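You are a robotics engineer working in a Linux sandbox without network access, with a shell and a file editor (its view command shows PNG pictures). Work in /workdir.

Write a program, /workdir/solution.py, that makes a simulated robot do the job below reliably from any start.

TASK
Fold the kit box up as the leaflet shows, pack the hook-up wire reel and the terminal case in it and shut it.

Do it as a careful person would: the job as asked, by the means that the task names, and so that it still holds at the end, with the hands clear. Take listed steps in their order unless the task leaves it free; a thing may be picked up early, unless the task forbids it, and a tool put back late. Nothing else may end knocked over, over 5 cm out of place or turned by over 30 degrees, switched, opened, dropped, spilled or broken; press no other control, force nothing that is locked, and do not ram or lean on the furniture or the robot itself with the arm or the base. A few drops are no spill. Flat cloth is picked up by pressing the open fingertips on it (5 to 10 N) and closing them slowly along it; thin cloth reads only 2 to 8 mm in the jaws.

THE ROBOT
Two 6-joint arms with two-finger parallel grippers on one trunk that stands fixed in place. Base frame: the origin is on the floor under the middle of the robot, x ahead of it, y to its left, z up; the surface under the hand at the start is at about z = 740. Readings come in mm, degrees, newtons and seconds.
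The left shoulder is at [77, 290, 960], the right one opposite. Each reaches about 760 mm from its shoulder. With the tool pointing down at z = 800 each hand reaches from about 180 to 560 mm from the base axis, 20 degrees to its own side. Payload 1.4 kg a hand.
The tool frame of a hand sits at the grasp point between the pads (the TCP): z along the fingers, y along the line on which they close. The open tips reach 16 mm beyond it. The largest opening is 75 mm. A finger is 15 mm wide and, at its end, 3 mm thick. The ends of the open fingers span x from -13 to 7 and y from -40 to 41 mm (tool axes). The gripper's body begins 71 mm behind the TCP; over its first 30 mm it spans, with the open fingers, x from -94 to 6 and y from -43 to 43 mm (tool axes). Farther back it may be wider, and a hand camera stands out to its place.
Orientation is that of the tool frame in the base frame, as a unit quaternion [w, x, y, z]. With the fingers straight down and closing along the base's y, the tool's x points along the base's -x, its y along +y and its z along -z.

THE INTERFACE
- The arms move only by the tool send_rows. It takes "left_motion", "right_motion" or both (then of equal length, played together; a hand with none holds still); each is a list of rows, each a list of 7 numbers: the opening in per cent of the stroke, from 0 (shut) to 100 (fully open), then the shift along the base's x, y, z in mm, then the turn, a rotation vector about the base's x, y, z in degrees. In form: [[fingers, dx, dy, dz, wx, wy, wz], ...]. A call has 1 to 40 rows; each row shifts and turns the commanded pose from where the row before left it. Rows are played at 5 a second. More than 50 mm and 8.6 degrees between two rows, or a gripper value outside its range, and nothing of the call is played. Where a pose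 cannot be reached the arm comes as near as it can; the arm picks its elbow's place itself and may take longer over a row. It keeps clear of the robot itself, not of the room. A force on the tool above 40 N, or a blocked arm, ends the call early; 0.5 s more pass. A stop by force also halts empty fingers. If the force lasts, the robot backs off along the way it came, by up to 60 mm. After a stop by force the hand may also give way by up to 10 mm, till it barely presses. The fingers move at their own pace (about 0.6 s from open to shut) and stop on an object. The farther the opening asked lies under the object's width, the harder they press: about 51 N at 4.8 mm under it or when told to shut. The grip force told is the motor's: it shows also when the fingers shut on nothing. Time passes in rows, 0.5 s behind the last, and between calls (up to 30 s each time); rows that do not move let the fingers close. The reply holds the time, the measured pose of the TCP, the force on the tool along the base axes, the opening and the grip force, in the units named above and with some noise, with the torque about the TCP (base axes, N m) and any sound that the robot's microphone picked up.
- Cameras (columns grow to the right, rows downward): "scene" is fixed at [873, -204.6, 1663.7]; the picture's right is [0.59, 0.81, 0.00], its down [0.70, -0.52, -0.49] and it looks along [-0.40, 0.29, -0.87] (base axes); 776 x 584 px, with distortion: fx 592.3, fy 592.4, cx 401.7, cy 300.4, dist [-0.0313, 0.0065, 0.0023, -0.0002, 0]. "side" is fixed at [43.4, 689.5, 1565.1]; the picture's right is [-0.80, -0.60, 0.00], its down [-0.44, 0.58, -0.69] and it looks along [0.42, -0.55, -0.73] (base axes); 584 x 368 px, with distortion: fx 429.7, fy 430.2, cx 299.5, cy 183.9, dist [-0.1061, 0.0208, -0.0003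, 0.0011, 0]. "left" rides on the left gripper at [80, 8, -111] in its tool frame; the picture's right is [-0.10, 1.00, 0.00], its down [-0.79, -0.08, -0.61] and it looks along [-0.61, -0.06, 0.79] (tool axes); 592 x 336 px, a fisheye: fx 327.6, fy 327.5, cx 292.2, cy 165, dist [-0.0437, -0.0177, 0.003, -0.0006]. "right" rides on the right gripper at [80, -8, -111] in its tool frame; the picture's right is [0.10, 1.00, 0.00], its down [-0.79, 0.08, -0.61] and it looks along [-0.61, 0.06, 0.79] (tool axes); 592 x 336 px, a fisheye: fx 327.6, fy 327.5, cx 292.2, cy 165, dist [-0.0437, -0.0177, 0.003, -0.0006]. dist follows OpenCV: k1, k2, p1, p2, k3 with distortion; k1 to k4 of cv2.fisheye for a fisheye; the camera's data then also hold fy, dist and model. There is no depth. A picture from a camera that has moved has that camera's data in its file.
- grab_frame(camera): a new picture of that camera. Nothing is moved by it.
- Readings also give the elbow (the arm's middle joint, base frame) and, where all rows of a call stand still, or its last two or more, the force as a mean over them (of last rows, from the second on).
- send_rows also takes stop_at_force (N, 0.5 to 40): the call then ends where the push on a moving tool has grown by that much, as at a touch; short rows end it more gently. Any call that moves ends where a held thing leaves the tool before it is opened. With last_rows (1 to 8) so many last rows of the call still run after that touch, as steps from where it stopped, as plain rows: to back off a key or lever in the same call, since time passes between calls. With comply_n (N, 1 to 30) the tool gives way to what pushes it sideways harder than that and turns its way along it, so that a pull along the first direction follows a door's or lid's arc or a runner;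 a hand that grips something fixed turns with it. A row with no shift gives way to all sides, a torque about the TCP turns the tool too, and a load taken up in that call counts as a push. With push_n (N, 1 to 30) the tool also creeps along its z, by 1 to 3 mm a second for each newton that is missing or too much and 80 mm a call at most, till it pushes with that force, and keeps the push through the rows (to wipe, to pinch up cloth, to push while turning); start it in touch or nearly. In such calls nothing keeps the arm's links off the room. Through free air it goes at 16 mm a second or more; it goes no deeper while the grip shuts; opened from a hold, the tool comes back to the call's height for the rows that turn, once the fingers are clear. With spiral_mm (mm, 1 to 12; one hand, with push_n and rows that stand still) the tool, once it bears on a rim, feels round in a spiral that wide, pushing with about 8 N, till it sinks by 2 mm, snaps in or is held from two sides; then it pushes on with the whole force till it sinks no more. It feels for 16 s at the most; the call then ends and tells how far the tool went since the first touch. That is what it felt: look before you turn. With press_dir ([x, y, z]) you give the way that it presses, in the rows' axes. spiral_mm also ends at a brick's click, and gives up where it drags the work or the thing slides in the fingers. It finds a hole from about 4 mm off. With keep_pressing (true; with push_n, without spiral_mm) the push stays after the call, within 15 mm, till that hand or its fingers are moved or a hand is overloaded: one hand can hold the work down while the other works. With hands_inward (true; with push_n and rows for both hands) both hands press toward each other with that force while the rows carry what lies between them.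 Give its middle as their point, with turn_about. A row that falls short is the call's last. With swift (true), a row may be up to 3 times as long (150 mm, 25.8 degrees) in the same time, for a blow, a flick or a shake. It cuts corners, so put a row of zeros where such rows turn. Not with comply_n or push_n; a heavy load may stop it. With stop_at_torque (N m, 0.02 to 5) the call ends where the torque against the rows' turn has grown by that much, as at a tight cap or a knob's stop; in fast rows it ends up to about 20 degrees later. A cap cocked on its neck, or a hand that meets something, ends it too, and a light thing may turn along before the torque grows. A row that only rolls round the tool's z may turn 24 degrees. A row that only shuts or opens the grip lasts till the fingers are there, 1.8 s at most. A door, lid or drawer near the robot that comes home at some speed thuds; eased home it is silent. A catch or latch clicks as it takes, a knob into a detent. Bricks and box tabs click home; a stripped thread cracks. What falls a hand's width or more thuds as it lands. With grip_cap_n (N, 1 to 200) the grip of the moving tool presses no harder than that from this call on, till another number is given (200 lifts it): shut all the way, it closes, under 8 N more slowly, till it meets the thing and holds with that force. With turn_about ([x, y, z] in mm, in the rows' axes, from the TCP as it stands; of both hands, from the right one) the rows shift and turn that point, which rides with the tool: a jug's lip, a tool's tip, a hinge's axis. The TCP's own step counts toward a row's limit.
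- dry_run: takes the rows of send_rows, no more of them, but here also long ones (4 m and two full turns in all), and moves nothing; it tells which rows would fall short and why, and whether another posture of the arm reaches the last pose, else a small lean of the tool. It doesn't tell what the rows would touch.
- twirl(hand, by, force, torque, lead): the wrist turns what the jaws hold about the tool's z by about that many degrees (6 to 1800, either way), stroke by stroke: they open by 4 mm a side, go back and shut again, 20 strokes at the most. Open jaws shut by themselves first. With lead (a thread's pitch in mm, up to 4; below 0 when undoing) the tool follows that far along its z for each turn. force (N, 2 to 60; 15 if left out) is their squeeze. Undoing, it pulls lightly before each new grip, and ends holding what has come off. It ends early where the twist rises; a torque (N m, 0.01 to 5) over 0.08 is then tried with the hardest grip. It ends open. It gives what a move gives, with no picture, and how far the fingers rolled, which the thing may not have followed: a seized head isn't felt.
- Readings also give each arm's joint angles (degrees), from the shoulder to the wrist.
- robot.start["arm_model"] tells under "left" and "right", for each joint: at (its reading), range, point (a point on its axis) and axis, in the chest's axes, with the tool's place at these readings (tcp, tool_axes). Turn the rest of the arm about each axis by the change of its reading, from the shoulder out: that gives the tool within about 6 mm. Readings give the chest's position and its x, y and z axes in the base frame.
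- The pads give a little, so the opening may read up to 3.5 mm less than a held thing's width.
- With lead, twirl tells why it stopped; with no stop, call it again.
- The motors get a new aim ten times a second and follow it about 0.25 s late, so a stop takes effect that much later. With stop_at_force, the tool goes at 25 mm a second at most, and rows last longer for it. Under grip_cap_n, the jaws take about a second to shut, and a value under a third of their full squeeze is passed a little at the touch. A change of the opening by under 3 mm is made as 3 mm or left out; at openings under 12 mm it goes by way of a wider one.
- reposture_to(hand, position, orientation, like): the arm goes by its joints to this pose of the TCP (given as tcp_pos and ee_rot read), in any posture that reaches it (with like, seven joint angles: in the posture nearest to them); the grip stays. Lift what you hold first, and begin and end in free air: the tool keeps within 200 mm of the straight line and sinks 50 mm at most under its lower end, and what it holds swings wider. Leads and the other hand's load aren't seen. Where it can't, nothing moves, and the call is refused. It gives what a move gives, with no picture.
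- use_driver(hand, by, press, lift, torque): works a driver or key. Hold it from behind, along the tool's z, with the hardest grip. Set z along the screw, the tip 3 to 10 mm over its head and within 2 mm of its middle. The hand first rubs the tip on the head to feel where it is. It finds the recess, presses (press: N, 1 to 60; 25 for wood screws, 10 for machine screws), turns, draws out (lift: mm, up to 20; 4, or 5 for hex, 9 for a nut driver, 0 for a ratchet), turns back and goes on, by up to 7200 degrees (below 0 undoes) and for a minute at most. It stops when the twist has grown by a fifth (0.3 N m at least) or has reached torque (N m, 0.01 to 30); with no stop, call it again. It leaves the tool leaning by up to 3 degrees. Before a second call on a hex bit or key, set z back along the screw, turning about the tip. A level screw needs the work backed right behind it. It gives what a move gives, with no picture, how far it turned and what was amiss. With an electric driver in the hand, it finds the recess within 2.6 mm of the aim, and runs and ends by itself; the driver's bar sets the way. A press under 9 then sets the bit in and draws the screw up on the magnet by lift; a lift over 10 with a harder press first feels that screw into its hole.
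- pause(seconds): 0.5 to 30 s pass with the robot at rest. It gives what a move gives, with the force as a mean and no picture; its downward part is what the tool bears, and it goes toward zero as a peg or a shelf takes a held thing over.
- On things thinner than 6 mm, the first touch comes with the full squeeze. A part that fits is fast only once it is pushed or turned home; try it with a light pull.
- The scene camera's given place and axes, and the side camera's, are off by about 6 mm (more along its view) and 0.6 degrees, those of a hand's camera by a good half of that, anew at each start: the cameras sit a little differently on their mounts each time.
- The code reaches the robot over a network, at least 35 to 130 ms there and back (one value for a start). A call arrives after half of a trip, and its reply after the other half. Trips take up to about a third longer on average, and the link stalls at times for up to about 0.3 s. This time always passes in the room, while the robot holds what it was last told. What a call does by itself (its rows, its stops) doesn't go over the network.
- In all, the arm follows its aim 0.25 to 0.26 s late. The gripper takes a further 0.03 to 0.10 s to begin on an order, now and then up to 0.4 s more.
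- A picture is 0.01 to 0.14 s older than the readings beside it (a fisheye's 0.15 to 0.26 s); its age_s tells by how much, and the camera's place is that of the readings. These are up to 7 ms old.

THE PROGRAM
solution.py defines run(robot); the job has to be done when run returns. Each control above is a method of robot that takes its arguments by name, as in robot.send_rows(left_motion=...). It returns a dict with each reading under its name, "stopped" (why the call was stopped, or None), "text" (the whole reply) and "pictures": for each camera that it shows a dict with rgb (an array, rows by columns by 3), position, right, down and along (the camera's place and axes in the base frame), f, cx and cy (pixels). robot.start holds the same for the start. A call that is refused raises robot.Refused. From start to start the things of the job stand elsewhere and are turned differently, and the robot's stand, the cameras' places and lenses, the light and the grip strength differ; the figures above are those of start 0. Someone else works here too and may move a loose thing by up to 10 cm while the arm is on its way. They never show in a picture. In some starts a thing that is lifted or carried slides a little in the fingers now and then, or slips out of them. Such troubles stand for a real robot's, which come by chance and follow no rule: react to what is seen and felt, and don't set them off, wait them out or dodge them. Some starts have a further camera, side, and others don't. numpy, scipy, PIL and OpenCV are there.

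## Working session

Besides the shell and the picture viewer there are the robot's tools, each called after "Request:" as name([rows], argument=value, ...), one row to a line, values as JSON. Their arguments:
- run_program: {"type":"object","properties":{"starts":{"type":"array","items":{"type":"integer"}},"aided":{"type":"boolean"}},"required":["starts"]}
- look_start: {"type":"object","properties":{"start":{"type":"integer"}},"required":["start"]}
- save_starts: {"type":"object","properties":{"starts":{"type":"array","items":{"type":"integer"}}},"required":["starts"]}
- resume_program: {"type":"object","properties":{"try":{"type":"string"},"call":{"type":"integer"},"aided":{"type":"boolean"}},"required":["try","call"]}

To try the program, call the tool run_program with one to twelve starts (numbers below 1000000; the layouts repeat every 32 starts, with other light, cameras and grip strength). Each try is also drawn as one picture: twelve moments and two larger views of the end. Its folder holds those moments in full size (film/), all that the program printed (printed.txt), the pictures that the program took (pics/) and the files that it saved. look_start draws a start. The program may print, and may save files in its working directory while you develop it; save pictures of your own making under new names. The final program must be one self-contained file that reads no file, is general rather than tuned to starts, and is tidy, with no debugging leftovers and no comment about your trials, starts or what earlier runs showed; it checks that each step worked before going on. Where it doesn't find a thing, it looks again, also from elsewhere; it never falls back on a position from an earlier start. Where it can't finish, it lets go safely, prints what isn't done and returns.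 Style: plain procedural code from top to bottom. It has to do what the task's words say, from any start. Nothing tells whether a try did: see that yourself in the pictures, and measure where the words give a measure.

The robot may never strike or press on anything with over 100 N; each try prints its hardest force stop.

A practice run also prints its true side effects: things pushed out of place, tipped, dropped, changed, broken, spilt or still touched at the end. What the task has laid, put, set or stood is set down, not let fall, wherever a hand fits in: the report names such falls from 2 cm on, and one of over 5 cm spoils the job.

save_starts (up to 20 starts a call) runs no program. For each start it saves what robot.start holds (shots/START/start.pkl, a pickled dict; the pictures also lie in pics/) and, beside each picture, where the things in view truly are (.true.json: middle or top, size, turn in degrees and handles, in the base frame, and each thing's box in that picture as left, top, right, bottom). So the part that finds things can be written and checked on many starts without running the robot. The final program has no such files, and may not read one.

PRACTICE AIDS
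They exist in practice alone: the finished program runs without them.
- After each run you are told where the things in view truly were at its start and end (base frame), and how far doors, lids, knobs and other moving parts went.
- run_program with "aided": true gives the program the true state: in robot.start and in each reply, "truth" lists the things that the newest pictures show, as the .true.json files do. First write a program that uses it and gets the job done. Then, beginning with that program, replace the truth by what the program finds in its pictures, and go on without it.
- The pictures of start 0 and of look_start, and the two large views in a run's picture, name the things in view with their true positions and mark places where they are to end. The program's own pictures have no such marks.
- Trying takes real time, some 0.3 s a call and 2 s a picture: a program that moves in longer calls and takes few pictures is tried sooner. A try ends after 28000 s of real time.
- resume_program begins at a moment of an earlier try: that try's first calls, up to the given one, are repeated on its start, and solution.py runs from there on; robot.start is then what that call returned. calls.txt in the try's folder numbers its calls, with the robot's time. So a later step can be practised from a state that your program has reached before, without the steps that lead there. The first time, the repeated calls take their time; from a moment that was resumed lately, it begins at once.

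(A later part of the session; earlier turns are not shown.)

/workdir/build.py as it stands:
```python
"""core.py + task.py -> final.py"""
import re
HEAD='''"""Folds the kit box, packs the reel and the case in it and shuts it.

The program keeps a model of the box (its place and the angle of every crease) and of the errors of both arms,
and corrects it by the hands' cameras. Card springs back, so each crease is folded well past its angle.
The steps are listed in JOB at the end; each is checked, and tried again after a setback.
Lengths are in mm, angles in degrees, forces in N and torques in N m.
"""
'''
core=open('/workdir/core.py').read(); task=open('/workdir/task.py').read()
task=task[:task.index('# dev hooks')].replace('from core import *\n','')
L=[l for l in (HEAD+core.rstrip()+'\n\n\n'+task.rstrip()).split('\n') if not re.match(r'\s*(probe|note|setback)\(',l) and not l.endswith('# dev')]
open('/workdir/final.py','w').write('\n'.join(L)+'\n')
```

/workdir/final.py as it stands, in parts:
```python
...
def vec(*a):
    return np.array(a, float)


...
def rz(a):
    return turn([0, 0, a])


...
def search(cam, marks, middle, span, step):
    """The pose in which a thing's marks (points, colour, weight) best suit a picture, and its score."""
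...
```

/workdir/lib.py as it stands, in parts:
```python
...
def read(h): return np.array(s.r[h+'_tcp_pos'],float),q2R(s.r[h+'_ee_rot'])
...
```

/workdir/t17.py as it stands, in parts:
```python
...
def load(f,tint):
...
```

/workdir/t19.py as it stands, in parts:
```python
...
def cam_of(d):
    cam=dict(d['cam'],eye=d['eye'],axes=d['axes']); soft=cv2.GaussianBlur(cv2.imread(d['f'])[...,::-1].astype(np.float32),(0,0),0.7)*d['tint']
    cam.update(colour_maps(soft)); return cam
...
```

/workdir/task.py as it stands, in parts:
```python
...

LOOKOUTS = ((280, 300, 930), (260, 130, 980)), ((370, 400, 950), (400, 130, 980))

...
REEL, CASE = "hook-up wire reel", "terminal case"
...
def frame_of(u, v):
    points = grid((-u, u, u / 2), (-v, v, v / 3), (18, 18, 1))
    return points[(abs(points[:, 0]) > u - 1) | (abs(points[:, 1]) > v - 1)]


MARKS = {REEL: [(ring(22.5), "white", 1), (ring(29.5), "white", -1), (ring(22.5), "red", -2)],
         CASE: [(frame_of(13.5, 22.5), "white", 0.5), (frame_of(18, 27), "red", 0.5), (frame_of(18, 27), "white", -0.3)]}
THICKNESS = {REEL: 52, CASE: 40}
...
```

```bash
cd /workdir && python3 - <<'E'
s=open('task.py').read()
s=s.replace('''LOOKOUTS = ((280, 300, 930), (260, 130, 980)), ((370, 400, 950), (400, 130, 980))''','''LOOKOUTS = ((280, 300, 930), (365, 270, 930), (260, 130, 970)), ((340, 130, 940), (370, 400, 930), (260, 400, 930))''')
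s=s.replace('''         CASE: [(frame_of(13.5, 22.5), "white", 0.5), (frame_of(18, 27), "red", 0.5), (frame_of(18, 27), "white", -0.3)]}''','''         CASE: [(frame_of(13.5, 22.5), "white", 0.5), (frame_of(18, 27), "red", 0.5), (frame_of(18, 27), "white", -0.3),
                (frame_of(7, 14), "red", -0.5)]}''')
open('task.py','w').write(s)
E
cat > t21.py <<'E'
"""close looks: old vs new case marks"""
import pickle,sys
from t19 import *
D=pickle.load(open('items.pkl','rb')); NEW=task.MARKS[CASE]; OLD=NEW[:3]
rows=[]
for d in D:
    t=d['truth'].get(CASE)
    if t is None or not t[4] or d['z']>880 or t[2]>753: continue
    if np.linalg.norm(d['eye'][:2]-t[:2])>130: continue
    cam=cam_of(d); r=[]
    for M in (OLD,NEW):
        p,s=search(cam,M,vec(*t[:2],0),(60,60,90),(4,4,12)); r+=[*(rz(-t[3])[:2,:2]@(p[:2]-t[:2])),(p[2]-t[3]+90)%180-90,s]
    rows.append([d['z'],*r])
    if r[7]<0.6 or abs(r[4])>5 or abs(r[5])>6: print(d['f'][5:],np.array(rows[-1]))
rows=np.array(rows); print(len(rows),np.abs(rows[:,1:]).mean(0),np.abs(rows[:,1:]).max(0),rows[:,[4,8]].min(0))
E
python3 t21.py; sed -n 300,420p task.py
```

```text
066_start36/pics/059_left.png [862.99  11.89   2.77  -0.67   0.85  11.89   2.77  -0.67   0.85]
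066_start36/pics/061_left.png [807.16  12.3    2.62  -0.67   0.91  12.3    2.62  -0.67   0.91]
066_start36/pics/064_left.png [771.25  12.76   3.87  -0.67   0.87  12.76   3.87  -0.67   0.87]
066_start36/pics/075_left.png [855.44  12.38  -0.21  -1.33   0.89  12.38  -0.21  -1.33   0.89]
066_start36/pics/436_left.png [862.67   9.49  -1.44   0.     0.87   9.49  -1.44   0.     0.87]
066_start36/pics/438_left.png [808.94   9.24  -0.86   0.     0.95   9.24  -0.86   0.     0.95]
066_start36/pics/442_left.png [774.21   9.41  -0.28  -0.33   0.94   9.41  -0.28  -0.33   0.94]
066_start36/pics/444_left.png [773.9    9.    -0.12  -0.33   0.91   9.    -0.12  -0.33   0.91]
066_start36/pics/454_left.png [854.57  12.39  -3.33  -0.33   0.97  12.39  -3.33  -0.33   0.97]
066_start40/pics/441_left.png [854.07  -2.67  -8.44  -0.67   0.95  -2.67  -8.44  -0.67   0.95]
066_start41/pics/063_left.png [864.03   1.55   6.17   0.     0.88   1.55   6.17   0.     0.88]
066_start41/pics/089_left.png [806.23   1.55   6.17   0.     0.91   1.55   6.17   0.     0.91]
066_start42/pics/430_left.png [864.23  -5.95   1.82  -0.33   0.87  -5.95   1.82  -0.33   0.87]
066_start42/pics/432_left.png [809.01  -6.38   1.95  -0.33   0.95  -6.38   1.95  -0.33   0.95]
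066_start42/pics/434_left.png [774.03  -6.67   2.5   -0.33   0.95  -6.67   2.5   -0.33   0.95]
066_start43/pics/514_left.png [866.47   5.15   2.62  -0.33   0.82   5.15   2.62  -0.33   0.82]
066_start43/pics/528_left.png [854.75  -7.56   6.67  -0.67   0.97  -7.56   6.67  -0.67   0.97]
066_start45/pics/059_left.png [863.23 -13.58   4.86   1.33   0.84 -13.58   4.86   1.33   0.84]
066_start45/pics/062_left.png [808.83 -14.01   6.58   1.33   0.94 -14.01   6.58   1.33   0.94]
066_start45/pics/064_left.png [774.69 -14.01   6.58   1.33   0.94 -14.01   6.58   1.33   0.94]
066_start45/pics/075_left.png [856.37  -8.14   9.79   1.     0.93  -8.14   9.79   1.     0.93]
066_start46/pics/059_left.png [862.56  -6.73   2.65  -1.     0.83  -6.73   2.65  -1.     0.83]
066_start46/pics/062_left.png [807.75  -6.76   0.26  -1.     0.93  -6.76   0.26  -1.     0.93]
066_start46/pics/064_left.png [773.64  -6.86  -0.73  -1.     0.91  -6.86  -0.73  -1.     0.91]
066_start46/pics/075_left.png [854.81  -0.92  -7.49   0.67   0.87  -0.92  -7.49   0.67   0.87]
066_start46/pics/451_left.png [862.7    3.17  -7.67  -0.67   0.78   3.17  -7.67  -0.67   0.78]
066_start46/pics/453_left.png [808.75   3.37  -8.65  -0.67   0.94   3.37  -8.65  -0.67   0.94]
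066_start46/pics/455_left.png [774.17   3.64  -9.    -0.67   0.91   3.64  -9.    -0.67   0.91]
066_start46/pics/465_left.png [853.32   6.67   3.56  -0.67   0.97   6.67   3.56  -0.67   0.97]
066_start47/pics/429_left.png [772.84  -5.42  -2.53  -1.     0.95  -5.42  -2.53  -1.     0.95]
066_start47/pics/439_left.png [854.92  -2.4  -10.18  -1.67   0.92  -2.4  -10.18  -1.67   0.92]
066_start48/pics/427_left.png [854.94  -5.46  -7.02  -0.33   0.97  -5.46  -7.02  -0.33   0.97]
066_start50/pics/412_left.png [863.46   7.48  -1.41  -0.67   0.63   7.48  -1.41  -0.67   0.63]
066_start50/pics/414_left.png [810.15   7.08   5.74  -0.67   0.92   7.08   5.74  -0.67   0.92]
066_start50/pics/416_left.png [776.2    7.12   6.19  -0.67   0.93   7.12   6.19  -0.67   0.93]
066_start50/pics/426_left.png [853.06   9.67   2.29  -0.33   0.95   9.67   2.29  -0.33   0.95]
072_start41/pics/059_left.png [865.98   1.99   6.16   0.     0.88   1.99   6.16   0.     0.88]
072_start41/pics/061_left.png [808.93   2.02   7.04   0.     0.9    2.02   7.04   0.     0.9 ]
072_start41/pics/064_left.png [776.96   2.48   7.47   0.     0.9    2.48   7.47   0.     0.9 ]
072_start41/pics/075_left.png [858.02   5.22   3.64   0.33   0.88   5.22   3.64   0.33   0.88]
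072_start52/pics/059_left.png [863.72  -5.98   5.33  -0.67   0.9   -5.98   5.33  -0.67   0.9 ]
072_start52/pics/061_left.png [808.27  -6.86   5.45   0.67   0.92  -6.86   5.45   0.67   0.92]
072_start52/pics/064_left.png [774.28  -7.74   5.58   0.67   0.92  -7.74   5.58   0.67   0.92]
072_start52/pics/075_left.png [855.68  -5.09   6.37   0.     0.94  -5.09   6.37   0.     0.94]
072_start52/pics/443_left.png [862.64  -9.55   7.21   0.     0.88  -9.55   7.21   0.     0.88]
072_start52/pics/445_left.png [809.57 -10.21   7.96   0.     0.92 -10.21   7.96   0.     0.92]
072_start52/pics/447_left.png [773.72 -11.28   8.87   0.     0.92 -11.28   8.87   0.     0.92]
072_start52/pics/457_left.png [853.78  -8.43  -1.04   0.33   0.95  -8.43  -1.04   0.33   0.95]
072_start53/pics/056_left.png [856.47   6.53   3.11   0.     0.85   6.53   3.11   0.     0.85]
072_start54/pics/430_left.png [853.78   2.22  -6.22  -0.67   0.96   2.22  -6.22  -0.67   0.96]
072_start56/pics/059_left.png [866.04  -6.22   5.45  -1.67   0.83  -6.22   5.45  -1.67   0.83]
072_start56/pics/075_left.png [856.15  -0.14   9.16  -1.33   0.89  -0.14   9.16  -1.33   0.89]
072_start56/pics/435_left.png [865.05  -5.89   8.4   -1.33   0.86  -5.89   8.4   -1.33   0.86]
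072_start56/pics/437_left.png [809.32  -5.89   8.4   -1.33   0.84  -5.89   8.4   -1.33   0.84]
072_start56/pics/439_left.png [774.68  -6.8    8.8   -1.33   0.77  -6.8    8.8   -1.33   0.77]
072_start56/pics/449_left.png [854.95  -4.74  -8.53  -1.     0.96  -4.74  -8.53  -1.     0.96]
072_start57/pics/064_left.png [774.17   0.34  -6.46  -1.67   0.9    0.34  -6.46  -1.67   0.9 ]
072_start59/pics/059_left.png [863.76  -9.7    3.     0.     0.81  -9.7    3.     0.     0.81]
072_start59/pics/061_left.png [809.05  -9.75   3.44   0.     0.89  -9.75   3.44   0.     0.89]
072_start59/pics/064_left.png [774.06  -9.79   3.89   0.     0.86  -9.79   3.89   0.     0.86]
072_start59/pics/075_left.png [855.92  -6.77   5.93   1.     0.87  -6.77   5.93   1.     0.87]
072_start59/pics/461_left.png [862.56 -11.81   6.44   1.     0.86 -11.81   6.44   1.     0.86]
072_start59/pics/463_left.png [808.03 -12.32   7.59   1.     0.89 -12.32   7.59   1.     0.89]
072_start59/pics/465_left.png [774.31 -12.74   7.75   1.     0.9  -12.74   7.75   1.     0.9 ]
072_start59/pics/475_left.png [854.9   -8.85  -2.38  -1.     0.95  -8.85  -2.38  -1.     0.95]
072_start60/pics/062_left.png [808.39 -25.47 -88.82 -77.     0.   -25.47 -88.82 -77.     0.  ]
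072_start61/pics/411_left.png [867.29  -8.13   8.26  -0.33   0.73  -8.13   8.26  -0.33   0.73]
072_start61/pics/413_left.png [810.41  -8.23   7.83  -0.33   0.87  -8.23   7.83  -0.33   0.87]
072_start61/pics/415_left.png [774.83  -8.23   7.83  -0.33   0.88  -8.23   7.83  -0.33   0.88]
073_start32/pics/059_left.png [865.75   5.08   6.    -0.33   0.79   5.08   6.    -0.33   0.79]
073_start32/pics/062_left.png [809.8    5.14   5.56  -0.33   0.9    5.14   5.56  -0.33   0.9 ]
073_start32/pics/075_left.png [856.84   6.32   2.81  -0.33   0.92   6.32   2.81  -0.33   0.92]
073_start41/pics/059_left.png [866.15   2.01   6.6    0.     0.89   2.01   6.6    0.     0.89]
073_start41/pics/061_left.png [809.07   2.02   7.04   0.     0.9    2.02   7.04   0.     0.9 ]
073_start41/pics/064_left.png [777.     2.04   7.49   0.     0.89   2.04   7.49   0.     0.89]
073_start41/pics/075_left.png [858.57   6.13   4.62   0.33   0.89   6.13   4.62   0.33   0.89]
073_start43/pics/446_left.png [866.87   5.35   2.23  -0.33   0.82   5.35   2.23  -0.33   0.82]
073_start43/pics/448_left.png [808.14   5.19  -2.35  -0.33   0.91   5.19  -2.35  -0.33   0.91]
073_start43/pics/450_left.png [773.4    5.59  -3.14  -0.33   0.88   5.59  -3.14  -0.33   0.88]
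073_start43/pics/460_left.png [854.07  -7.69   7.87  -1.     0.96  -7.69   7.87  -1.     0.96]
073_start45/pics/059_left.png [863.55 -13.9    6.15   1.33   0.79 -13.9    6.15   1.33   0.79]
073_start45/pics/062_left.png [809.47 -13.69   7.12   1.33   0.94 -13.69   7.12   1.33   0.94]
073_start45/pics/064_left.png [774.44 -13.79   7.55   1.33   0.93 -13.79   7.55   1.33   0.93]
073_start45/pics/075_left.png [856.79  -6.84  10.72   1.     0.87  -6.84  10.72   1.     0.87]
073_start45/pics/535_left.png [863.51 -11.78  10.24   1.     0.79 -11.78  10.24   1.     0.79]
073_start45/pics/537_left.png [808.1  -12.29  11.38   1.     0.95 -12.29  11.38   1.     0.95]
073_start45/pics/539_left.png [773.07 -12.55  11.96   1.     0.95 -12.55  11.96   1.     0.95]
073_start45/pics/549_left.png [854.46  -8.95   1.47   1.33   0.96  -8.95   1.47   1.33   0.96]
073_start50/pics/449_left.png [862.3    7.47   4.82  -0.67   0.79   7.47   4.82  -0.67   0.79]
073_start50/pics/451_left.png [809.02   7.05   5.3   -0.67   0.93   7.05   5.3   -0.67   0.93]
073_start50/pics/453_left.png [774.02   6.26   6.69  -0.67   0.92   6.26   6.69  -0.67   0.92]
073_start50/pics/463_left.png [853.53   9.78   2.22  -0.67   0.96   9.78   2.22  -0.67   0.96]
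073_start53/pics/056_left.png [856.57   6.12   3.28   0.     0.88   6.12   3.28   0.     0.88]
073_start57/pics/064_left.png [774.01   0.91  -6.74  -1.67   0.91   0.91  -6.74  -1.67   0.91]
073_start57/pics/458_left.png [852.95   2.67   9.78  -0.67   0.97   2.67   9.78  -0.67   0.97]
073_start62/pics/483_left.png [854.16  -5.35   0.26   0.     0.95  -5.35   0.26   0.     0.95]
073_start63/pics/424_left.png [862.02   6.84   2.2   -0.67   0.85   6.84   2.2   -0.67   0.85]
073_start63/pics/426_left.png [807.7    7.25   1.72  -0.67   0.91   7.25   1.72  -0.67   0.91]
073_start63/pics/428_left.png [772.94   6.49   3.56   0.67   0.88   6.49   3.56   0.67   0.88]
073_start63/pics/438_left.png [853.77   9.78  -2.22  -0.67   0.94   9.78  -2.22  -0.67   0.94]
228 [4.48 4.3  0.91 0.89 4.48 4.3  0.91 0.89] [25.47 88.82 77.    0.97 25.47 88.82 77.    0.97] [0. 0.]
    move({-h: [park(-h)], h: [jaws(26, 100)]}, spin=8)
    move({h: [jaws(26, 50)]}, rest=1)
    look(h)
    move({h: [jaws(26)]}, speed=10)
    move({h: [jaws(0)]}, rest=4)
    check_pinch(h)
    lifted = jaws(0, 3)
    S.x[BOX] = to
    move({h: [lifted, jaws(0, 3), jaws(0)]}, speed=8, rest=1, carrying=True)
    move({h: [jaws(26), jaws(26), jaws(26, 10), jaws(26, 100)]}, rest=1)
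    doubt_box(3, 2)
    look(h, WIDE)
    check(np.all(abs(S.x[BOX] - to) < [15, 15, 7]), "the tray isn't in its place")


def bring_box(x, rightmost=-75):
    """Brings the box to its place at a distance x, unless it is there."""
    to, standing = bench(x, rightmost), [h for h in (RIGHT, LEFT) if fold(part(h, "side")) > 75]
    if np.any(abs(S.x[BOX] - to) > [20, 25, 10]):
        if standing:
            shift_tray(standing[0], to)
        else:
            centre_blank()


def press_base(h, force, spot=(3, 16)):
    """Holds the base down with the shut fingertips."""
    R = lean(out=28, back=np.interp(S.x[BOX][0], [345, 440], [9.5, 13]))
    spot = vec(*spot, 3 + corner_drop(R))
    move({h: [way(spot + [0, 0, 80], R, 0, side=h), way(spot + [0, 0, 10], R, 0, side=h)]})
    move({h: [way(spot, R, 0, side=h), way(spot, R, 0, (0, 0, -force), side=h)]}, speed=5)


def set_after(angle):
    """The angle that a crease springs back to from a fold this far."""
    return 0.55 * (angle - 10)


def on_side(angle, r):
    """A point on the left side's outer face, and the directions along it and across it."""
    radial, normal = vec(0, cos(angle), sin(angle)), vec(0, -sin(angle), cos(angle))
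    return vec(0, 81.5, 1.5) + r * radial - 1.5 * normal, radial, normal


def prise_side(h, press):
    """Lifts a flat side by the friction of one pad on its edge, till its crease takes a set."""
    R, start = lean(out=8), max(0, fold(part(h, "side")))
    low = on_side(start, 48)[0][2]

    def pad(angle, push=0, lift=0, gap=0, height=0):
        point, radial, normal = on_side(angle, 48)
        return way(point + [0, gap, height - low], R, 55, lift * normal - push * radial, 1, side=h)

    move({h: [pad(start, gap=7, height=60), pad(start, gap=7, height=14)]}, rest=1)
    look(h)
    move({h: [pad(start, gap=7, height=4), pad(start, 0, -5, gap=7)]}, speed=4, ramp=2.5, rest=1)
    low -= np.clip(lag(h)[2], -4, 2)
    move({h: [pad(start, 0, -2, gap=7), pad(start, 2, -2), pad(start, 4.5, -2)]}, speed=3, ramp=1.5, rest=2)
    note(f"in {low:.1f}", h)
    move({h: [pad(start, 4.5, -8), pad(start, press, -6), pad(start, press)]}, ramp=2.5, rest=1)
    note("seated", h)
    reached = start / 0.55 + 10
    for stages in ([(start + 7, 2), (start + 14, 4)], [(start + 21, 6)], [(start + 28, 6)], [(38, 5)]):
        if h * lag(h)[1] < -15:
            break
        move({h: [pad(angle, press, lift) for angle, lift in stages]}, speed=5, rest=1)
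        note(f"prise {stages[-1]}", h)
        if h * lag(h)[1] > -15:
            reached = max(reached, stages[-1][0] + lag(h)[2] / (48 * RAD))
    probe("prised")
    back = set_after(reached)
    move({h: [pad((back + reached) / 2, 3.8), pad(back + 3, gap=12, height=3)]}, speed=5)
    expect(part(h, "side"), back, 3)
    move({h: [pad(back, gap=12, height=30)]}, rest=1)
    look(h, WIDE)


def bend_side(h, goal, hold=0):
    """Bends a side that stands clear of the table over to an angle, suiting the push to how far the finger trails."""
    R, start = lean(out=25), fold(part(h, "side"))
    depth = min(16, (on_side(start, 48)[0][2] - 3.5) / cos(25))

    def pad(angle, force, push=0, gap=0, height=0):
        point, radial, normal = on_side(angle, 48)
        point = point - depth * (vec(0, sin(25), cos(25)) if angle < 65 else radial)
        force *= np.interp(angle, [55, 70], [1 - depth / 48, 1])
        push *= np.interp(angle, [10, 30, 60], [1, 0.5, 0])
        return way(point + [0, gap, height], R, 35, force * normal - push * radial, 1, side=h)

    move({h: [pad(start, 0, gap=12, height=12)]}, speed=12)
    move({h: [pad(start, 0, gap=12), pad(start, 0), pad(start, 0, 4.5)]}, speed=4, ramp=2, rest=1)
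    note("under", h)
    angle, force, yields = start, 162 / (48 - depth), max(0, start) / 0.55 + 10
    for end in [a for a in (100, 125) if start + 10 < a < goal] + [goal]:
        arc = np.linspace(angle, end, int((end - angle) / 10) + 2)[1:]
        move({h: [pad(a, force * min(1, (a - start) / (yields - start)), 4.5) for a in arc]}, speed=7, rest=1)
        trail = -lag(h) @ box_frame()[1].T @ unit(here(h)[3][:3])
        note(f"swing {end:.0f} force {force:.1f} trail {trail:.1f}", h)
        check(abs(trail) < 15, "the finger has lost the side")
        angle, force = end, max(0.3, force + 0.1 * trail)
    if hold:
        move({h: [pad(goal, hold)]}, ramp=2)
        S.robot.pause(seconds=7)
    probe("over")
    back = set_after(goal) * (1.16 if hold else 1)
    easing = [pad(a, 180 / (48 - depth) * (a - back) / (goal - back)) for a in np.linspace(goal, back, 5)[1:]]
    move({h: easing + [pad(back - 8, 0, gap=12)]}, speed=12)
    expect(part(h, "side"), back, 5)


def view_side(h):
    move({h: [raised(h, 30), way(vec(0, 110, 90), lean(out=35, roll=80), 75, side=h)]}, spin=8, rest=1)
    doubt_box(2, 1)
    look(h, WIDE)


def fold_side(h):
    """One hand holds the base down; the other prises a side off the table and bends it over."""
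    name = part(h, "side")
    bring_box(345)
    S.unsure = [name], range(0, 110, 15)
```

```bash
cd /workdir && python3 build.py && cp final.py solution.py && cp final.py old/final_077.py && python3 -c "import solution" && diff old/final_076.py final.py
```

```text
748c748
< LOOKOUTS = ((280, 300, 930), (260, 130, 980)), ((370, 400, 950), (400, 130, 980))
---
> LOOKOUTS = ((280, 300, 930), (365, 270, 930), (260, 130, 970)), ((340, 130, 940), (370, 400, 930), (260, 400, 930))
819c819,820
<          CASE: [(frame_of(13.5, 22.5), "white", 0.5), (frame_of(18, 27), "red", 0.5), (frame_of(18, 27), "white", -0.3)]}
---
>          CASE: [(frame_of(13.5, 22.5), "white", 0.5), (frame_of(18, 27), "red", 0.5), (frame_of(18, 27), "white", -0.3),
>                 (frame_of(7, 14), "red", -0.5)]}
```

Request:
run_program(starts=[1012,1013,1014,1015,1016,1017,1018,1019,1020,1021,1022,1023])

```text
start 1012: the program ran to its end; ended at 825 s after 398 calls; force stops 0; side effects: none; picture: runs/077_start1012/film.png
truly, at the start (base frame, mm): kit box middle [452.0, -39.0, 741.0], turned -74.0 degrees; hook-up wire reel middle [367.0, -229.0, 749.0], turned -95.0 degrees; kit box inside top [454.0, -38.0, 743.0], turned -74.0 degrees; terminal case middle [364.0, 194.0, 749.0], turned -82.0 degrees; kit box right front ear middle [392.0, -165.0, 741.0], turned to -0.0 degrees (shut 90.0, open 0.0); kit box left front ear middle [334.0, 37.0, 741.0], turned to -0.0 degrees (shut 90.0, open 0.0); kit box left side middle [423.0, 63.0, 741.0], turned to -0.0 degrees (shut 90.0, open 0.0); kit box inner wall middle [313.0, -79.0, 741.0], turned to 0.0 degrees (shut 90.0, open 0.0); kit box wall top middle [338.0, -71.0, 741.0], turned to -0.0 degrees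 (shut 90.0, open 0.0); kit box front wall middle [365.0, -64.0, 741.0], turned to -0.0 degrees (shut 90.0, open 0.0); kit box right side middle [481.0, -140.0, 741.0], turned to -0.0 degrees (shut 90.0, open 0.0); kit box left back ear middle [510.0, 88.0, 741.0], turned to 0.0 degrees (shut 90.0, open 0.0); kit box right back ear middle [568.0, -115.0, 741.0], turned to 0.0 degrees (shut 90.0, open 0.0); kit box back wall middle [539.0, -14.0, 741.0], turned to -0.0 degrees (shut 90.0, open 0.0); kit box left lid wing middle [598.0, 102.0, 741.0], turned to 0.0 degrees (shut 90.0, open 0.0); kit box lid middle [622.0, 10.0, 741.0], turned to -0.0 degrees (shut 90.0, open 0.0)
truly, at the end (base frame, mm): kit box middle [412.0, -21.0, 741.0], turned -96.0 degrees; hook-up wire reel middle [411.0, -57.0, 752.0], turned -79.0 degrees; kit box inside top [414.0, -22.0, 743.0], turned -96.0 degrees; terminal case middle [416.0, 9.0, 752.0], turned -96.0 degrees; kit box right side middle [404.0, -103.0, 766.0], turned to 89.7 degrees (shut 90.0, open 0.0); kit box right lid wing middle [410.0, -97.0, 769.0], turned to 96.1 degrees (shut 90.0, open 0.0); kit box right front ear middle [344.0, -67.0, 766.0], turned to 89.6 degrees (shut 90.0, open 0.0); kit box left front ear middle [355.0, 37.0, 766.0], turned to 89.6 degrees (shut 90.0, open 0.0); kit box left side middle [421.0, 60.0, 766.0], turned to 89.7 degrees (shut 90.0, open 0.0); kit box wall top middle [349.0, -15.0, 790.0], turned to 88.1 degrees (shut 90.0, open 0.0); kit box left lid wing middle [425.0, 54.0, 769.0], turned to 91.7 degrees (shut 90.0, open 0.0); kit box front wall middle [346.0, -15.0, 766.0], turned to 89.4 degrees (shut 90.0, open 0.0); kit box inner wall middle [353.0, -15.0, 766.0],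 turned to 91.1 degrees (shut 90.0, open 0.0); kit box lid flap middle [357.0, -16.0, 764.0], turned to 84.6 degrees (shut 90.0, open 0.0); kit box lid middle [419.0, -22.0, 787.0], turned to 95.1 degrees (shut 90.0, open 0.0); kit box back wall middle [480.0, -28.0, 766.0], turned to 87.6 degrees (shut 90.0, open 0.0)
truly, parts that move: kit box right front ear turns from 90 (shut) to 0 (open) degrees: -0 at the start, -14.2 to 146.9 on the way, 89.6 at the end; kit box left front ear turns from 90 (shut) to 0 (open) degrees: -0 at the start, -13.5 to 151.7 on the way, 89.6 at the end; kit box left side turns from 90 (shut) to 0 (open) degrees: -0 at the start, -0 to 141 on the way, 89.7 at the end; kit box inner wall turns from 90 (shut) to 0 (open) degrees: 0 at the start, 0 to 107.6 on the way, 91.1 at the end; kit box wall top turns from 90 (shut) to 0 (open) degrees: -0 at the start, -0 to 93.1 on the way, 88.1 at the end; kit box front wall turns from 90 (shut) to 0 (open) degrees: -0 at the start, -0 to 92 on the way, 89.4 at the end; kit box right side turns from 90 (shut) to 0 (open) degrees: -0 at the start, -0 to 141.4 on the way, 89.7 at the end; kit box left back ear turns from 90 (shut) to 0 (open) degrees: 0 at the start, -13.5 to 149.7 on the way, 89.4 at the end
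The box is folded, packed and shut.

start 1013: the program ran to its end; ended at 865 s after 422 calls; force stops 0; side effects: none; picture: runs/077_start1013/film.png
truly, at the start (base frame, mm): kit box middle [377.0, -117.0, 741.0], turned -56.0 degrees; hook-up wire reel middle [311.0, -328.0, 749.0], turned -87.0 degrees; kit box inside top [379.0, -116.0, 743.0], turned -56.0 degrees; terminal case middle [310.0, 181.0, 749.0], turned -100.0 degrees; kit box left side middle [318.0, -29.0, 741.0], turned to -0.0 degrees (shut 90.0, open 0.0); kit box right front ear middle [359.0, -256.0, 741.0], turned to -0.0 degrees (shut 90.0, open 0.0); kit box left front ear middle [242.0, -81.0, 741.0], turned to -0.0 degrees (shut 90.0, open 0.0); kit box left back ear middle [394.0, 21.0, 741.0], turned to 0.0 degrees (shut 90.0, open 0.0); kit box inner wall middle [256.0, -198.0, 741.0], turned to 0.0 degrees (shut 90.0, open 0.0); kit box wall top middle [279.0, -183.0, 741.0], turned to -0.0 degrees (shut 90.0, open 0.0); kit box front wall middle [302.0, -167.0, 741.0], turned to -0.0 degrees (shut 90.0, open 0.0); kit box right side middle [436.0, -205.0, 741.0], turned to -0.0 degrees (shut 90.0, open 0.0); kit box left lid wing middle [473.0, 61.0, 741.0], turned to 0.0 degrees (shut 90.0, open 0.0); kit box back wall middle [453.0, -67.0, 741.0], turned to -0.0 degrees (shut 90.0, open 0.0); kit box right back ear middle [511.0, -155.0, 741.0], turned to 0.0 degrees (shut 90.0, open 0.0); kit box lid middle [524.0, -19.0, 741.0], turned to -0.0 degrees (shut 90.0, open 0.0)
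truly, at the end (base frame, mm): kit box middle [431.0, 46.0, 741.0], turned -51.0 degrees; hook-up wire reel middle [452.0, 15.0, 752.0], turned -6.0 degrees; kit box inside top [432.0, 47.0, 743.0], turned -51.0 degrees; terminal case middle [409.0, 76.0, 752.0], turned -50.0 degrees; kit box left lid wing middle [456.0, 165.0, 838.0], turned to 93.1 degrees (shut 90.0, open 0.0); kit box left side middle [378.0, 111.0, 766.0], turned to 84.4 degrees (shut 90.0, open 0.0); kit box left back ear middle [445.0, 131.0, 768.0], turned to 87.1 degrees (shut 90.0, open 0.0); kit box lid flap middle [511.0, 111.0, 904.0], turned to 65.9 degrees (shut 90.0, open 0.0); kit box left front ear middle [346.0, 47.0, 768.0], turned to 87.4 degrees (shut 90.0, open 0.0); kit box lid middle [518.0, 117.0, 833.0], turned to 42.5 degrees (shut 90.0, open 0.0); kit box wall top middle [347.0, -23.0, 769.0], turned to 56.6 degrees (shut 90.0, open 0.0); kit box inner wall middle [363.0, -10.0, 784.0], turned to 64.0 degrees (shut 90.0, open 0.0); kit box right front ear middle [416.0, -38.0, 768.0], turned to 87.9 degrees (shut 90.0, open 0.0); kit box back wall middle [497.0, 100.0, 757.0], turned to 39.6 degrees (shut 90.0, open 0.0); kit box front wall middle [363.0, -10.0, 754.0], turned to 30.0 degrees (shut 90.0, open 0.0); yellow plug middle [377.0, 584.0, 746.0], turned -90.0 degrees
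truly, parts that move: kit box left side turns from 90 (shut) to 0 (open) degrees: -0 at the start, -0 to 142.7 on the way, 84.4 at the end; kit box right front ear turns from 90 (shut) to 0 (open) degrees: -0 at the start, -14.1 to 151.8 on the way, 87.9 at the end; kit box left front ear turns from 90 (shut) to 0 (open) degrees: -0 at the start, -18 to 148.9 on the way, 87.4 at the end; kit box left back ear turns from 90 (shut) to 0 (open) degrees: 0 at the start, -17.9 to 149.6 on the way, 87.1 at the end; kit box inner wall turns from 90 (shut) to 0 (open) degrees: 0 at the start, 0 to 110 on the way, 64 at the end; kit box wall top turns from 90 (shut) to 0 (open) degrees: -0 at the start, -0 to 97.4 on the way, 56.6 at the end; kit box front wall turns from 90 (shut) to 0 (open) degrees: -0 at the start, -0 to 91.4 on the way, 30 at the end; kit box right side turns from 90 (shut) to 0 (open) degrees: -0 at the start, -0 to 141.3 on the way, 83.9 at the end
Setback in trying to shut the lid: the box doesn't look as it should.
Setback in trying to shut the lid: the box doesn't look as it should.
Setback in trying to shut the lid: the box doesn't look as it should.
Stopped: a step went wrong too often. Not done: shut the lid; take the hands clear.

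start 1014: the program ran to its end; ended at 801 s after 381 calls; force stops 0; side effects: none; picture: runs/077_start1014/film.png
truly, at the start (base frame, mm): kit box middle [358.0, 83.0, 741.0], turned -106.0 degrees; hook-up wire reel middle [303.0, -191.0, 749.0], turned -103.0 degrees; kit box inside top [360.0, 83.0, 743.0], turned -106.0 degrees; terminal case middle [343.0, 294.0, 749.0], turned -91.0 degrees; kit box left front ear middle [299.0, 211.0, 741.0], turned to -0.0 degrees (shut 90.0, open 0.0); kit box left side middle [388.0, 185.0, 741.0], turned to -0.0 degrees (shut 90.0, open 0.0); kit box right side middle [329.0, -18.0, 741.0], turned to -0.0 degrees (shut 90.0, open 0.0); kit box right front ear middle [240.0, 8.0, 741.0], turned to -0.0 degrees (shut 90.0, open 0.0); kit box front wall middle [271.0, 109.0, 741.0], turned to -0.0 degrees (shut 90.0, open 0.0); kit box wall top middle [245.0, 116.0, 741.0], turned to -0.0 degrees (shut 90.0, open 0.0); kit box inner wall middle [219.0, 124.0, 741.0], turned to 0.0 degrees (shut 90.0, open 0.0); kit box left back ear middle [474.0, 159.0, 741.0], turned to 0.0 degrees (shut 90.0, open 0.0); kit box right back ear middle [415.0, -43.0, 741.0], turned to 0.0 degrees (shut 90.0, open 0.0); kit box back wall middle [445.0, 58.0, 741.0], turned to -0.0 degrees (shut 90.0, open 0.0); kit box left lid wing middle [557.0, 124.0, 741.0], turned to 0.0 degrees (shut 90.0, open 0.0); kit box right lid wing middle [504.0, -58.0, 741.0], turned to 0.0 degrees (shut 90.0, open 0.0)
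truly, at the end (base frame, mm): kit box middle [404.0, -10.0, 741.0], turned -96.0 degrees; hook-up wire reel middle [402.0, -44.0, 752.0], turned -99.0 degrees; kit box inside top [406.0, -10.0, 743.0], turned -96.0 degrees; terminal case middle [409.0, 25.0, 752.0], turned -96.0 degrees; kit box right side middle [396.0, -91.0, 766.0], turned to 89.7 degrees (shut 90.0, open 0.0); kit box right lid wing middle [401.0, -85.0, 769.0], turned to 96.1 degrees (shut 90.0, open 0.0); kit box right front ear middle [336.0, -56.0, 766.0], turned to 89.6 degrees (shut 90.0, open 0.0); kit box left front ear middle [346.0, 49.0, 766.0], turned to 89.6 degrees (shut 90.0, open 0.0); kit box left side middle [412.0, 71.0, 766.0], turned to 89.7 degrees (shut 90.0, open 0.0); kit box left lid wing middle [416.0, 65.0, 769.0], turned to 93.5 degrees (shut 90.0, open 0.0); kit box wall top middle [341.0, -4.0, 790.0], turned to 88.2 degrees (shut 90.0, open 0.0); kit box right back ear middle [462.0, -71.0, 766.0], turned to 89.4 degrees (shut 90.0, open 0.0); kit box front wall middle [337.0, -3.0, 766.0], turned to 89.4 degrees (shut 90.0, open 0.0); kit box inner wall middle [344.0, -4.0, 766.0], turned to 90.9 degrees (shut 90.0, open 0.0); kit box lid flap middle [349.0, -4.0, 765.0], turned to 84.9 degrees (shut 90.0, open 0.0); kit box lid middle [411.0, -11.0, 787.0], turned to 94.7 degrees (shut 90.0, open 0.0)
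truly, parts that move: kit box left front ear turns from 90 (shut) to 0 (open) degrees: -0 at the start, -20.2 to 150.9 on the way, 89.6 at the end; kit box left side turns from 90 (shut) to 0 (open) degrees: -0 at the start, -0 to 143.4 on the way, 89.7 at the end; kit box right side turns from 90 (shut) to 0 (open) degrees: -0 at the start, -0 to 141.7 on the way, 89.7 at the end; kit box right front ear turns from 90 (shut) to 0 (open) degrees: -0 at the start, -15 to 149.3 on the way, 89.6 at the end; kit box front wall turns from 90 (shut) to 0 (open) degrees: -0 at the start, -0 to 91.3 on the way, 89.4 at the end; kit box wall top turns from 90 (shut) to 0 (open) degrees: -0 at the start, -0 to 97.9 on the way, 88.2 at the end; kit box inner wall turns from 90 (shut) to 0 (open) degrees: 0 at the start, 0 to 108.8 on the way, 90.9 at the end; kit box left back ear turns from 90 (shut) to 0 (open) degrees: 0 at the start, -20.2 to 150.2 on the way, 89.4 at the end
The box is folded, packed and shut.

start 1015: the program ran to its end; ended at 890 s after 427 calls; force stops 0; side effects: none; picture: runs/077_start1015/film.png
truly, at the start (base frame, mm): kit box middle [440.0, -22.0, 741.0], turned -116.0 degrees; hook-up wire reel middle [419.0, -236.0, 749.0], turned -77.0 degrees; kit box inside top [442.0, -22.0, 743.0], turned -116.0 degrees; terminal case middle [441.0, 266.0, 749.0], turned -66.0 degrees; kit box right front ear middle [310.0, -75.0, 741.0], turned to -0.0 degrees (shut 90.0, open 0.0); kit box right side middle [393.0, -116.0, 741.0], turned to -0.0 degrees (shut 90.0, open 0.0); kit box front wall middle [359.0, 19.0, 741.0], turned to -0.0 degrees (shut 90.0, open 0.0); kit box wall top middle [334.0, 31.0, 741.0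], turned to -0.0 degrees (shut 90.0, open 0.0); kit box right back ear middle [474.0, -156.0, 741.0], turned to 0.0 degrees (shut 90.0, open 0.0); kit box inner wall middle [310.0, 43.0, 741.0], turned to 0.0 degrees (shut 90.0, open 0.0); kit box back wall middle [521.0, -62.0, 741.0], turned to -0.0 degrees (shut 90.0, open 0.0); yellow patch lead middle [370.0, 708.0, 742.0]; kit box right lid wing middle [558.0, -186.0, 741.0], turned to 0.0 degrees (shut 90.0, open 0.0); kit box left front ear middle [404.0, 114.0, 741.0], turned to -0.0 degrees (shut 90.0, open 0.0); yellow plug middle [476.0, 684.0, 746.0], turned -90.0 degrees; kit box left side middle [487.0, 73.0, 741.0], turned to -0.0 degrees (shut 90.0, open 0.0)
truly, at the end (base frame, mm): kit box middle [411.0, -13.0, 741.0], turned -94.0 degrees; hook-up wire reel middle [411.0, -52.0, 752.0], turned -56.0 degrees; kit box inside top [413.0, -13.0, 743.0], turned -94.0 degrees; terminal case middle [414.0, 21.0, 752.0], turned -94.0 degrees; kit box right side middle [406.0, -95.0, 766.0], turned to 89.7 degrees (shut 90.0, open 0.0); kit box right lid wing middle [411.0, -89.0, 770.0], turned to 95.5 degrees (shut 90.0, open 0.0); kit box right front ear middle [344.0, -61.0, 766.0], turned to 89.6 degrees (shut 90.0, open 0.0); kit box left front ear middle [351.0, 43.0, 766.0], turned to 89.6 degrees (shut 90.0, open 0.0); kit box left side middle [417.0, 68.0, 766.0], turned to 89.7 degrees (shut 90.0, open 0.0); kit box left lid wing middle [421.0, 62.0, 769.0], turned to 93.4 degrees (shut 90.0, open 0.0); kit box wall top middle [348.0, -9.0, 790.0], turned to 87.8 degrees (shut 90.0, open 0.0); kit box right back ear middle [471.0, -72.0, 766.0], turned to 89.4 degrees (shut 90.0, open 0.0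); kit box front wall middle [344.0, -9.0, 766.0], turned to 89.4 degrees (shut 90.0, open 0.0); kit box inner wall middle [352.0, -9.0, 766.0], turned to 91.4 degrees (shut 90.0, open 0.0); kit box lid flap middle [356.0, -10.0, 766.0], turned to 85.3 degrees (shut 90.0, open 0.0); kit box lid middle [418.0, -14.0, 787.0], turned to 94.4 degrees (shut 90.0, open 0.0)
truly, parts that move: kit box right front ear turns from 90 (shut) to 0 (open) degrees: -0 at the start, -19.6 to 153.5 on the way, 89.6 at the end; kit box right side turns from 90 (shut) to 0 (open) degrees: -0 at the start, -0 to 143.2 on the way, 89.7 at the end; kit box front wall turns from 90 (shut) to 0 (open) degrees: -0 at the start, -0 to 91.3 on the way, 89.4 at the end; kit box wall top turns from 90 (shut) to 0 (open) degrees: -0 at the start, -0 to 89.1 on the way, 87.8 at the end; kit box right back ear turns from 90 (shut) to 0 (open) degrees: 0 at the start, -19.5 to 149.8 on the way, 89.4 at the end; kit box inner wall turns from 90 (shut) to 0 (open) degrees: 0 at the start, 0 to 106.4 on the way, 91.4 at the end; kit box back wall turns from 90 (shut) to 0 (open) degrees: -0 at the start, -0.9 to 90.5 on the way, 87.5 at the end; kit box right lid wing turns from 90 (shut) to 0 (open) degrees: 0 at the start, -2.7 to 161.6 on the way, 95.5 at the end
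The box is folded, packed and shut.

start 1016: the program ran to its end; ended at 842 s after 407 calls; force stops 0; side effects: none; picture: runs/077_start1016/film.png
truly, at the start (base frame, mm): kit box middle [358.0, 115.0, 741.0], turned -107.0 degrees; hook-up wire reel middle [303.0, -188.0, 749.0], turned -74.0 degrees; kit box inside top [359.0, 115.0, 743.0], turned -107.0 degrees; terminal case middle [301.0, 315.0, 749.0], turned -85.0 degrees; kit box right side middle [327.0, 14.0, 741.0], turned to -0.0 degrees (shut 90.0, open 0.0); kit box right front ear middle [239.0, 41.0, 741.0], turned to -0.0 degrees (shut 90.0, open 0.0); kit box right back ear middle [413.0, -12.0, 741.0], turned to 0.0 degrees (shut 90.0, open 0.0); kit box left front ear middle [300.0, 243.0, 741.0], turned to -0.0 degrees (shut 90.0, open 0.0); kit box left side middle [388.0, 216.0, 741.0], turned to -0.0 degrees (shut 90.0, open 0.0); kit box front wall middle [271.0, 142.0, 741.0], turned to -0.0 degrees (shut 90.0, open 0.0); kit box wall top middle [245.0, 150.0, 741.0], turned to -0.0 degrees (shut 90.0, open 0.0); kit box inner wall middle [219.0, 157.0, 741.0], turned to 0.0 degrees (shut 90.0, open 0.0); kit box back wall middle [445.0, 89.0, 741.0], turned to -0.0 degrees (shut 90.0, open 0.0); kit box left back ear middle [475.0, 190.0, 741.0], turned to 0.0 degrees (shut 90.0, open 0.0); kit box right lid wing middle [502.0, -27.0, 741.0], turned to 0.0 degrees (shut 90.0, open 0.0); kit box lid middle [526.0, 64.0, 741.0], turned to -0.0 degrees (shut 90.0, open 0.0)
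truly, at the end (base frame, mm): kit box middle [409.0, -8.0, 741.0], turned -95.0 degrees; hook-up wire reel middle [406.0, -42.0, 752.0], turned -70.0 degrees; kit box inside top [411.0, -8.0, 743.0], turned -95.0 degrees; terminal case middle [412.0, 24.0, 752.0], turned -96.0 degrees; kit box right side middle [402.0, -89.0, 766.0], turned to 89.8 degrees (shut 90.0, open 0.0); kit box right lid wing middle [407.0, -83.0, 768.0], turned to 95.1 degrees (shut 90.0, open 0.0); kit box left front ear middle [351.0, 50.0, 766.0], turned to 89.6 degrees (shut 90.0, open 0.0); kit box left side middle [417.0, 73.0, 766.0], turned to 89.8 degrees (shut 90.0, open 0.0); kit box left lid wing middle [422.0, 67.0, 768.0], turned to 92.9 degrees (shut 90.0, open 0.0); kit box wall top middle [346.0, -2.0, 790.0], turned to 88.0 degrees (shut 90.0, open 0.0); kit box right back ear middle [467.0, -68.0, 766.0], turned to 89.5 degrees (shut 90.0, open 0.0); orange workshop t-shirt middle [559.0, -438.0, 776.0], its own corners (two of the hem, then the upper outer ends) [[564.0, -358.0, 742.0], [582.0, -434.0, 741.0], [461.0, -455.0, 741.0], [632.0, -378.0, 743.0]], the middle of its top edge [507.0, -529.0, 742.0], 17% lying open; kit box front wall middle [343.0, -2.0, 766.0], turned to 89.4 degrees (shut 90.0, open 0.0); kit box inner wall middle [350.0, -2.0, 766.0], turned to 91.1 degrees (shut 90.0, open 0.0); kit box lid flap middle [354.0, -3.0, 763.0], turned to 84.2 degrees (shut 90.0, open 0.0); kit box lid middle [416.0, -8.0, 786.0], turned to 95.5 degrees (shut 90.0, open 0.0)
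truly, parts that move: kit box right side turns from 90 (shut) to 0 (open) degrees: -0 at the start, -0 to 141.6 on the way, 89.8 at the end; kit box right front ear turns from 90 (shut) to 0 (open) degrees: -0 at the start, -14.8 to 149.6 on the way, 89.6 at the end; kit box right back ear turns from 90 (shut) to 0 (open) degrees: 0 at the start, -14.8 to 148.7 on the way, 89.5 at the end; kit box left front ear turns from 90 (shut) to 0 (open) degrees: -0 at the start, -14.8 to 147.3 on the way, 89.6 at the end; kit box left side turns from 90 (shut) to 0 (open) degrees: -0 at the start, -0 to 141.6 on the way, 89.8 at the end; kit box front wall turns from 90 (shut) to 0 (open) degrees: -0 at the start, -0 to 91.8 on the way, 89.4 at the end; kit box wall top turns from 90 (shut) to 0 (open) degrees: -0 at the start, -0 to 97.4 on the way, 88 at the end; kit box inner wall turns from 90 (shut) to 0 (open) degrees: 0 at the start, 0 to 106.6 on the way, 91.1 at the end
Setback in trying to fold in the right back ear: the right back ear doesn't stay in.
The box is folded, packed and shut.

start 1017: the program ran to its end; ended at 847 s after 403 calls; force stops 0; side effects: none; picture: runs/077_start1017/film.png
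truly, at the start (base frame, mm): kit box middle [444.0, 25.0, 741.0], turned -115.0 degrees; hook-up wire reel middle [361.0, -179.0, 749.0], turned -83.0 degrees; kit box inside top [445.0, 24.0, 743.0], turned -115.0 degrees; terminal case middle [386.0, 272.0, 749.0], turned -109.0 degrees; kit box right front ear middle [315.0, -32.0, 741.0], turned to -0.0 degrees (shut 90.0, open 0.0); kit box right side middle [399.0, -71.0, 741.0], turned to -0.0 degrees (shut 90.0, open 0.0); kit box inner wall middle [312.0, 86.0, 741.0], turned to 0.0 degrees (shut 90.0, open 0.0); kit box wall top middle [336.0, 75.0, 741.0], turned to -0.0 degrees (shut 90.0, open 0.0); kit box left front ear middle [404.0, 160.0, 741.0], turned to -0.0 degrees (shut 90.0, open 0.0); kit box front wall middle [361.0, 63.0, 741.0], turned to -0.0 degrees (shut 90.0, open 0.0); kit box right back ear middle [481.0, -108.0, 741.0], turned to 0.0 degrees (shut 90.0, open 0.0); kit box left side middle [488.0, 121.0, 741.0], turned to -0.0 degrees (shut 90.0, open 0.0); kit box back wall middle [526.0, -13.0, 741.0], turned to -0.0 degrees (shut 90.0, open 0.0); kit box right lid wing middle [566.0, -136.0, 741.0], turned to 0.0 degrees (shut 90.0, open 0.0); kit box lid middle [604.0, -49.0, 741.0], turned to -0.0 degrees (shut 90.0, open 0.0); kit box left back ear middle [570.0, 83.0, 741.0], turned to 0.0 degrees (shut 90.0, open 0.0)
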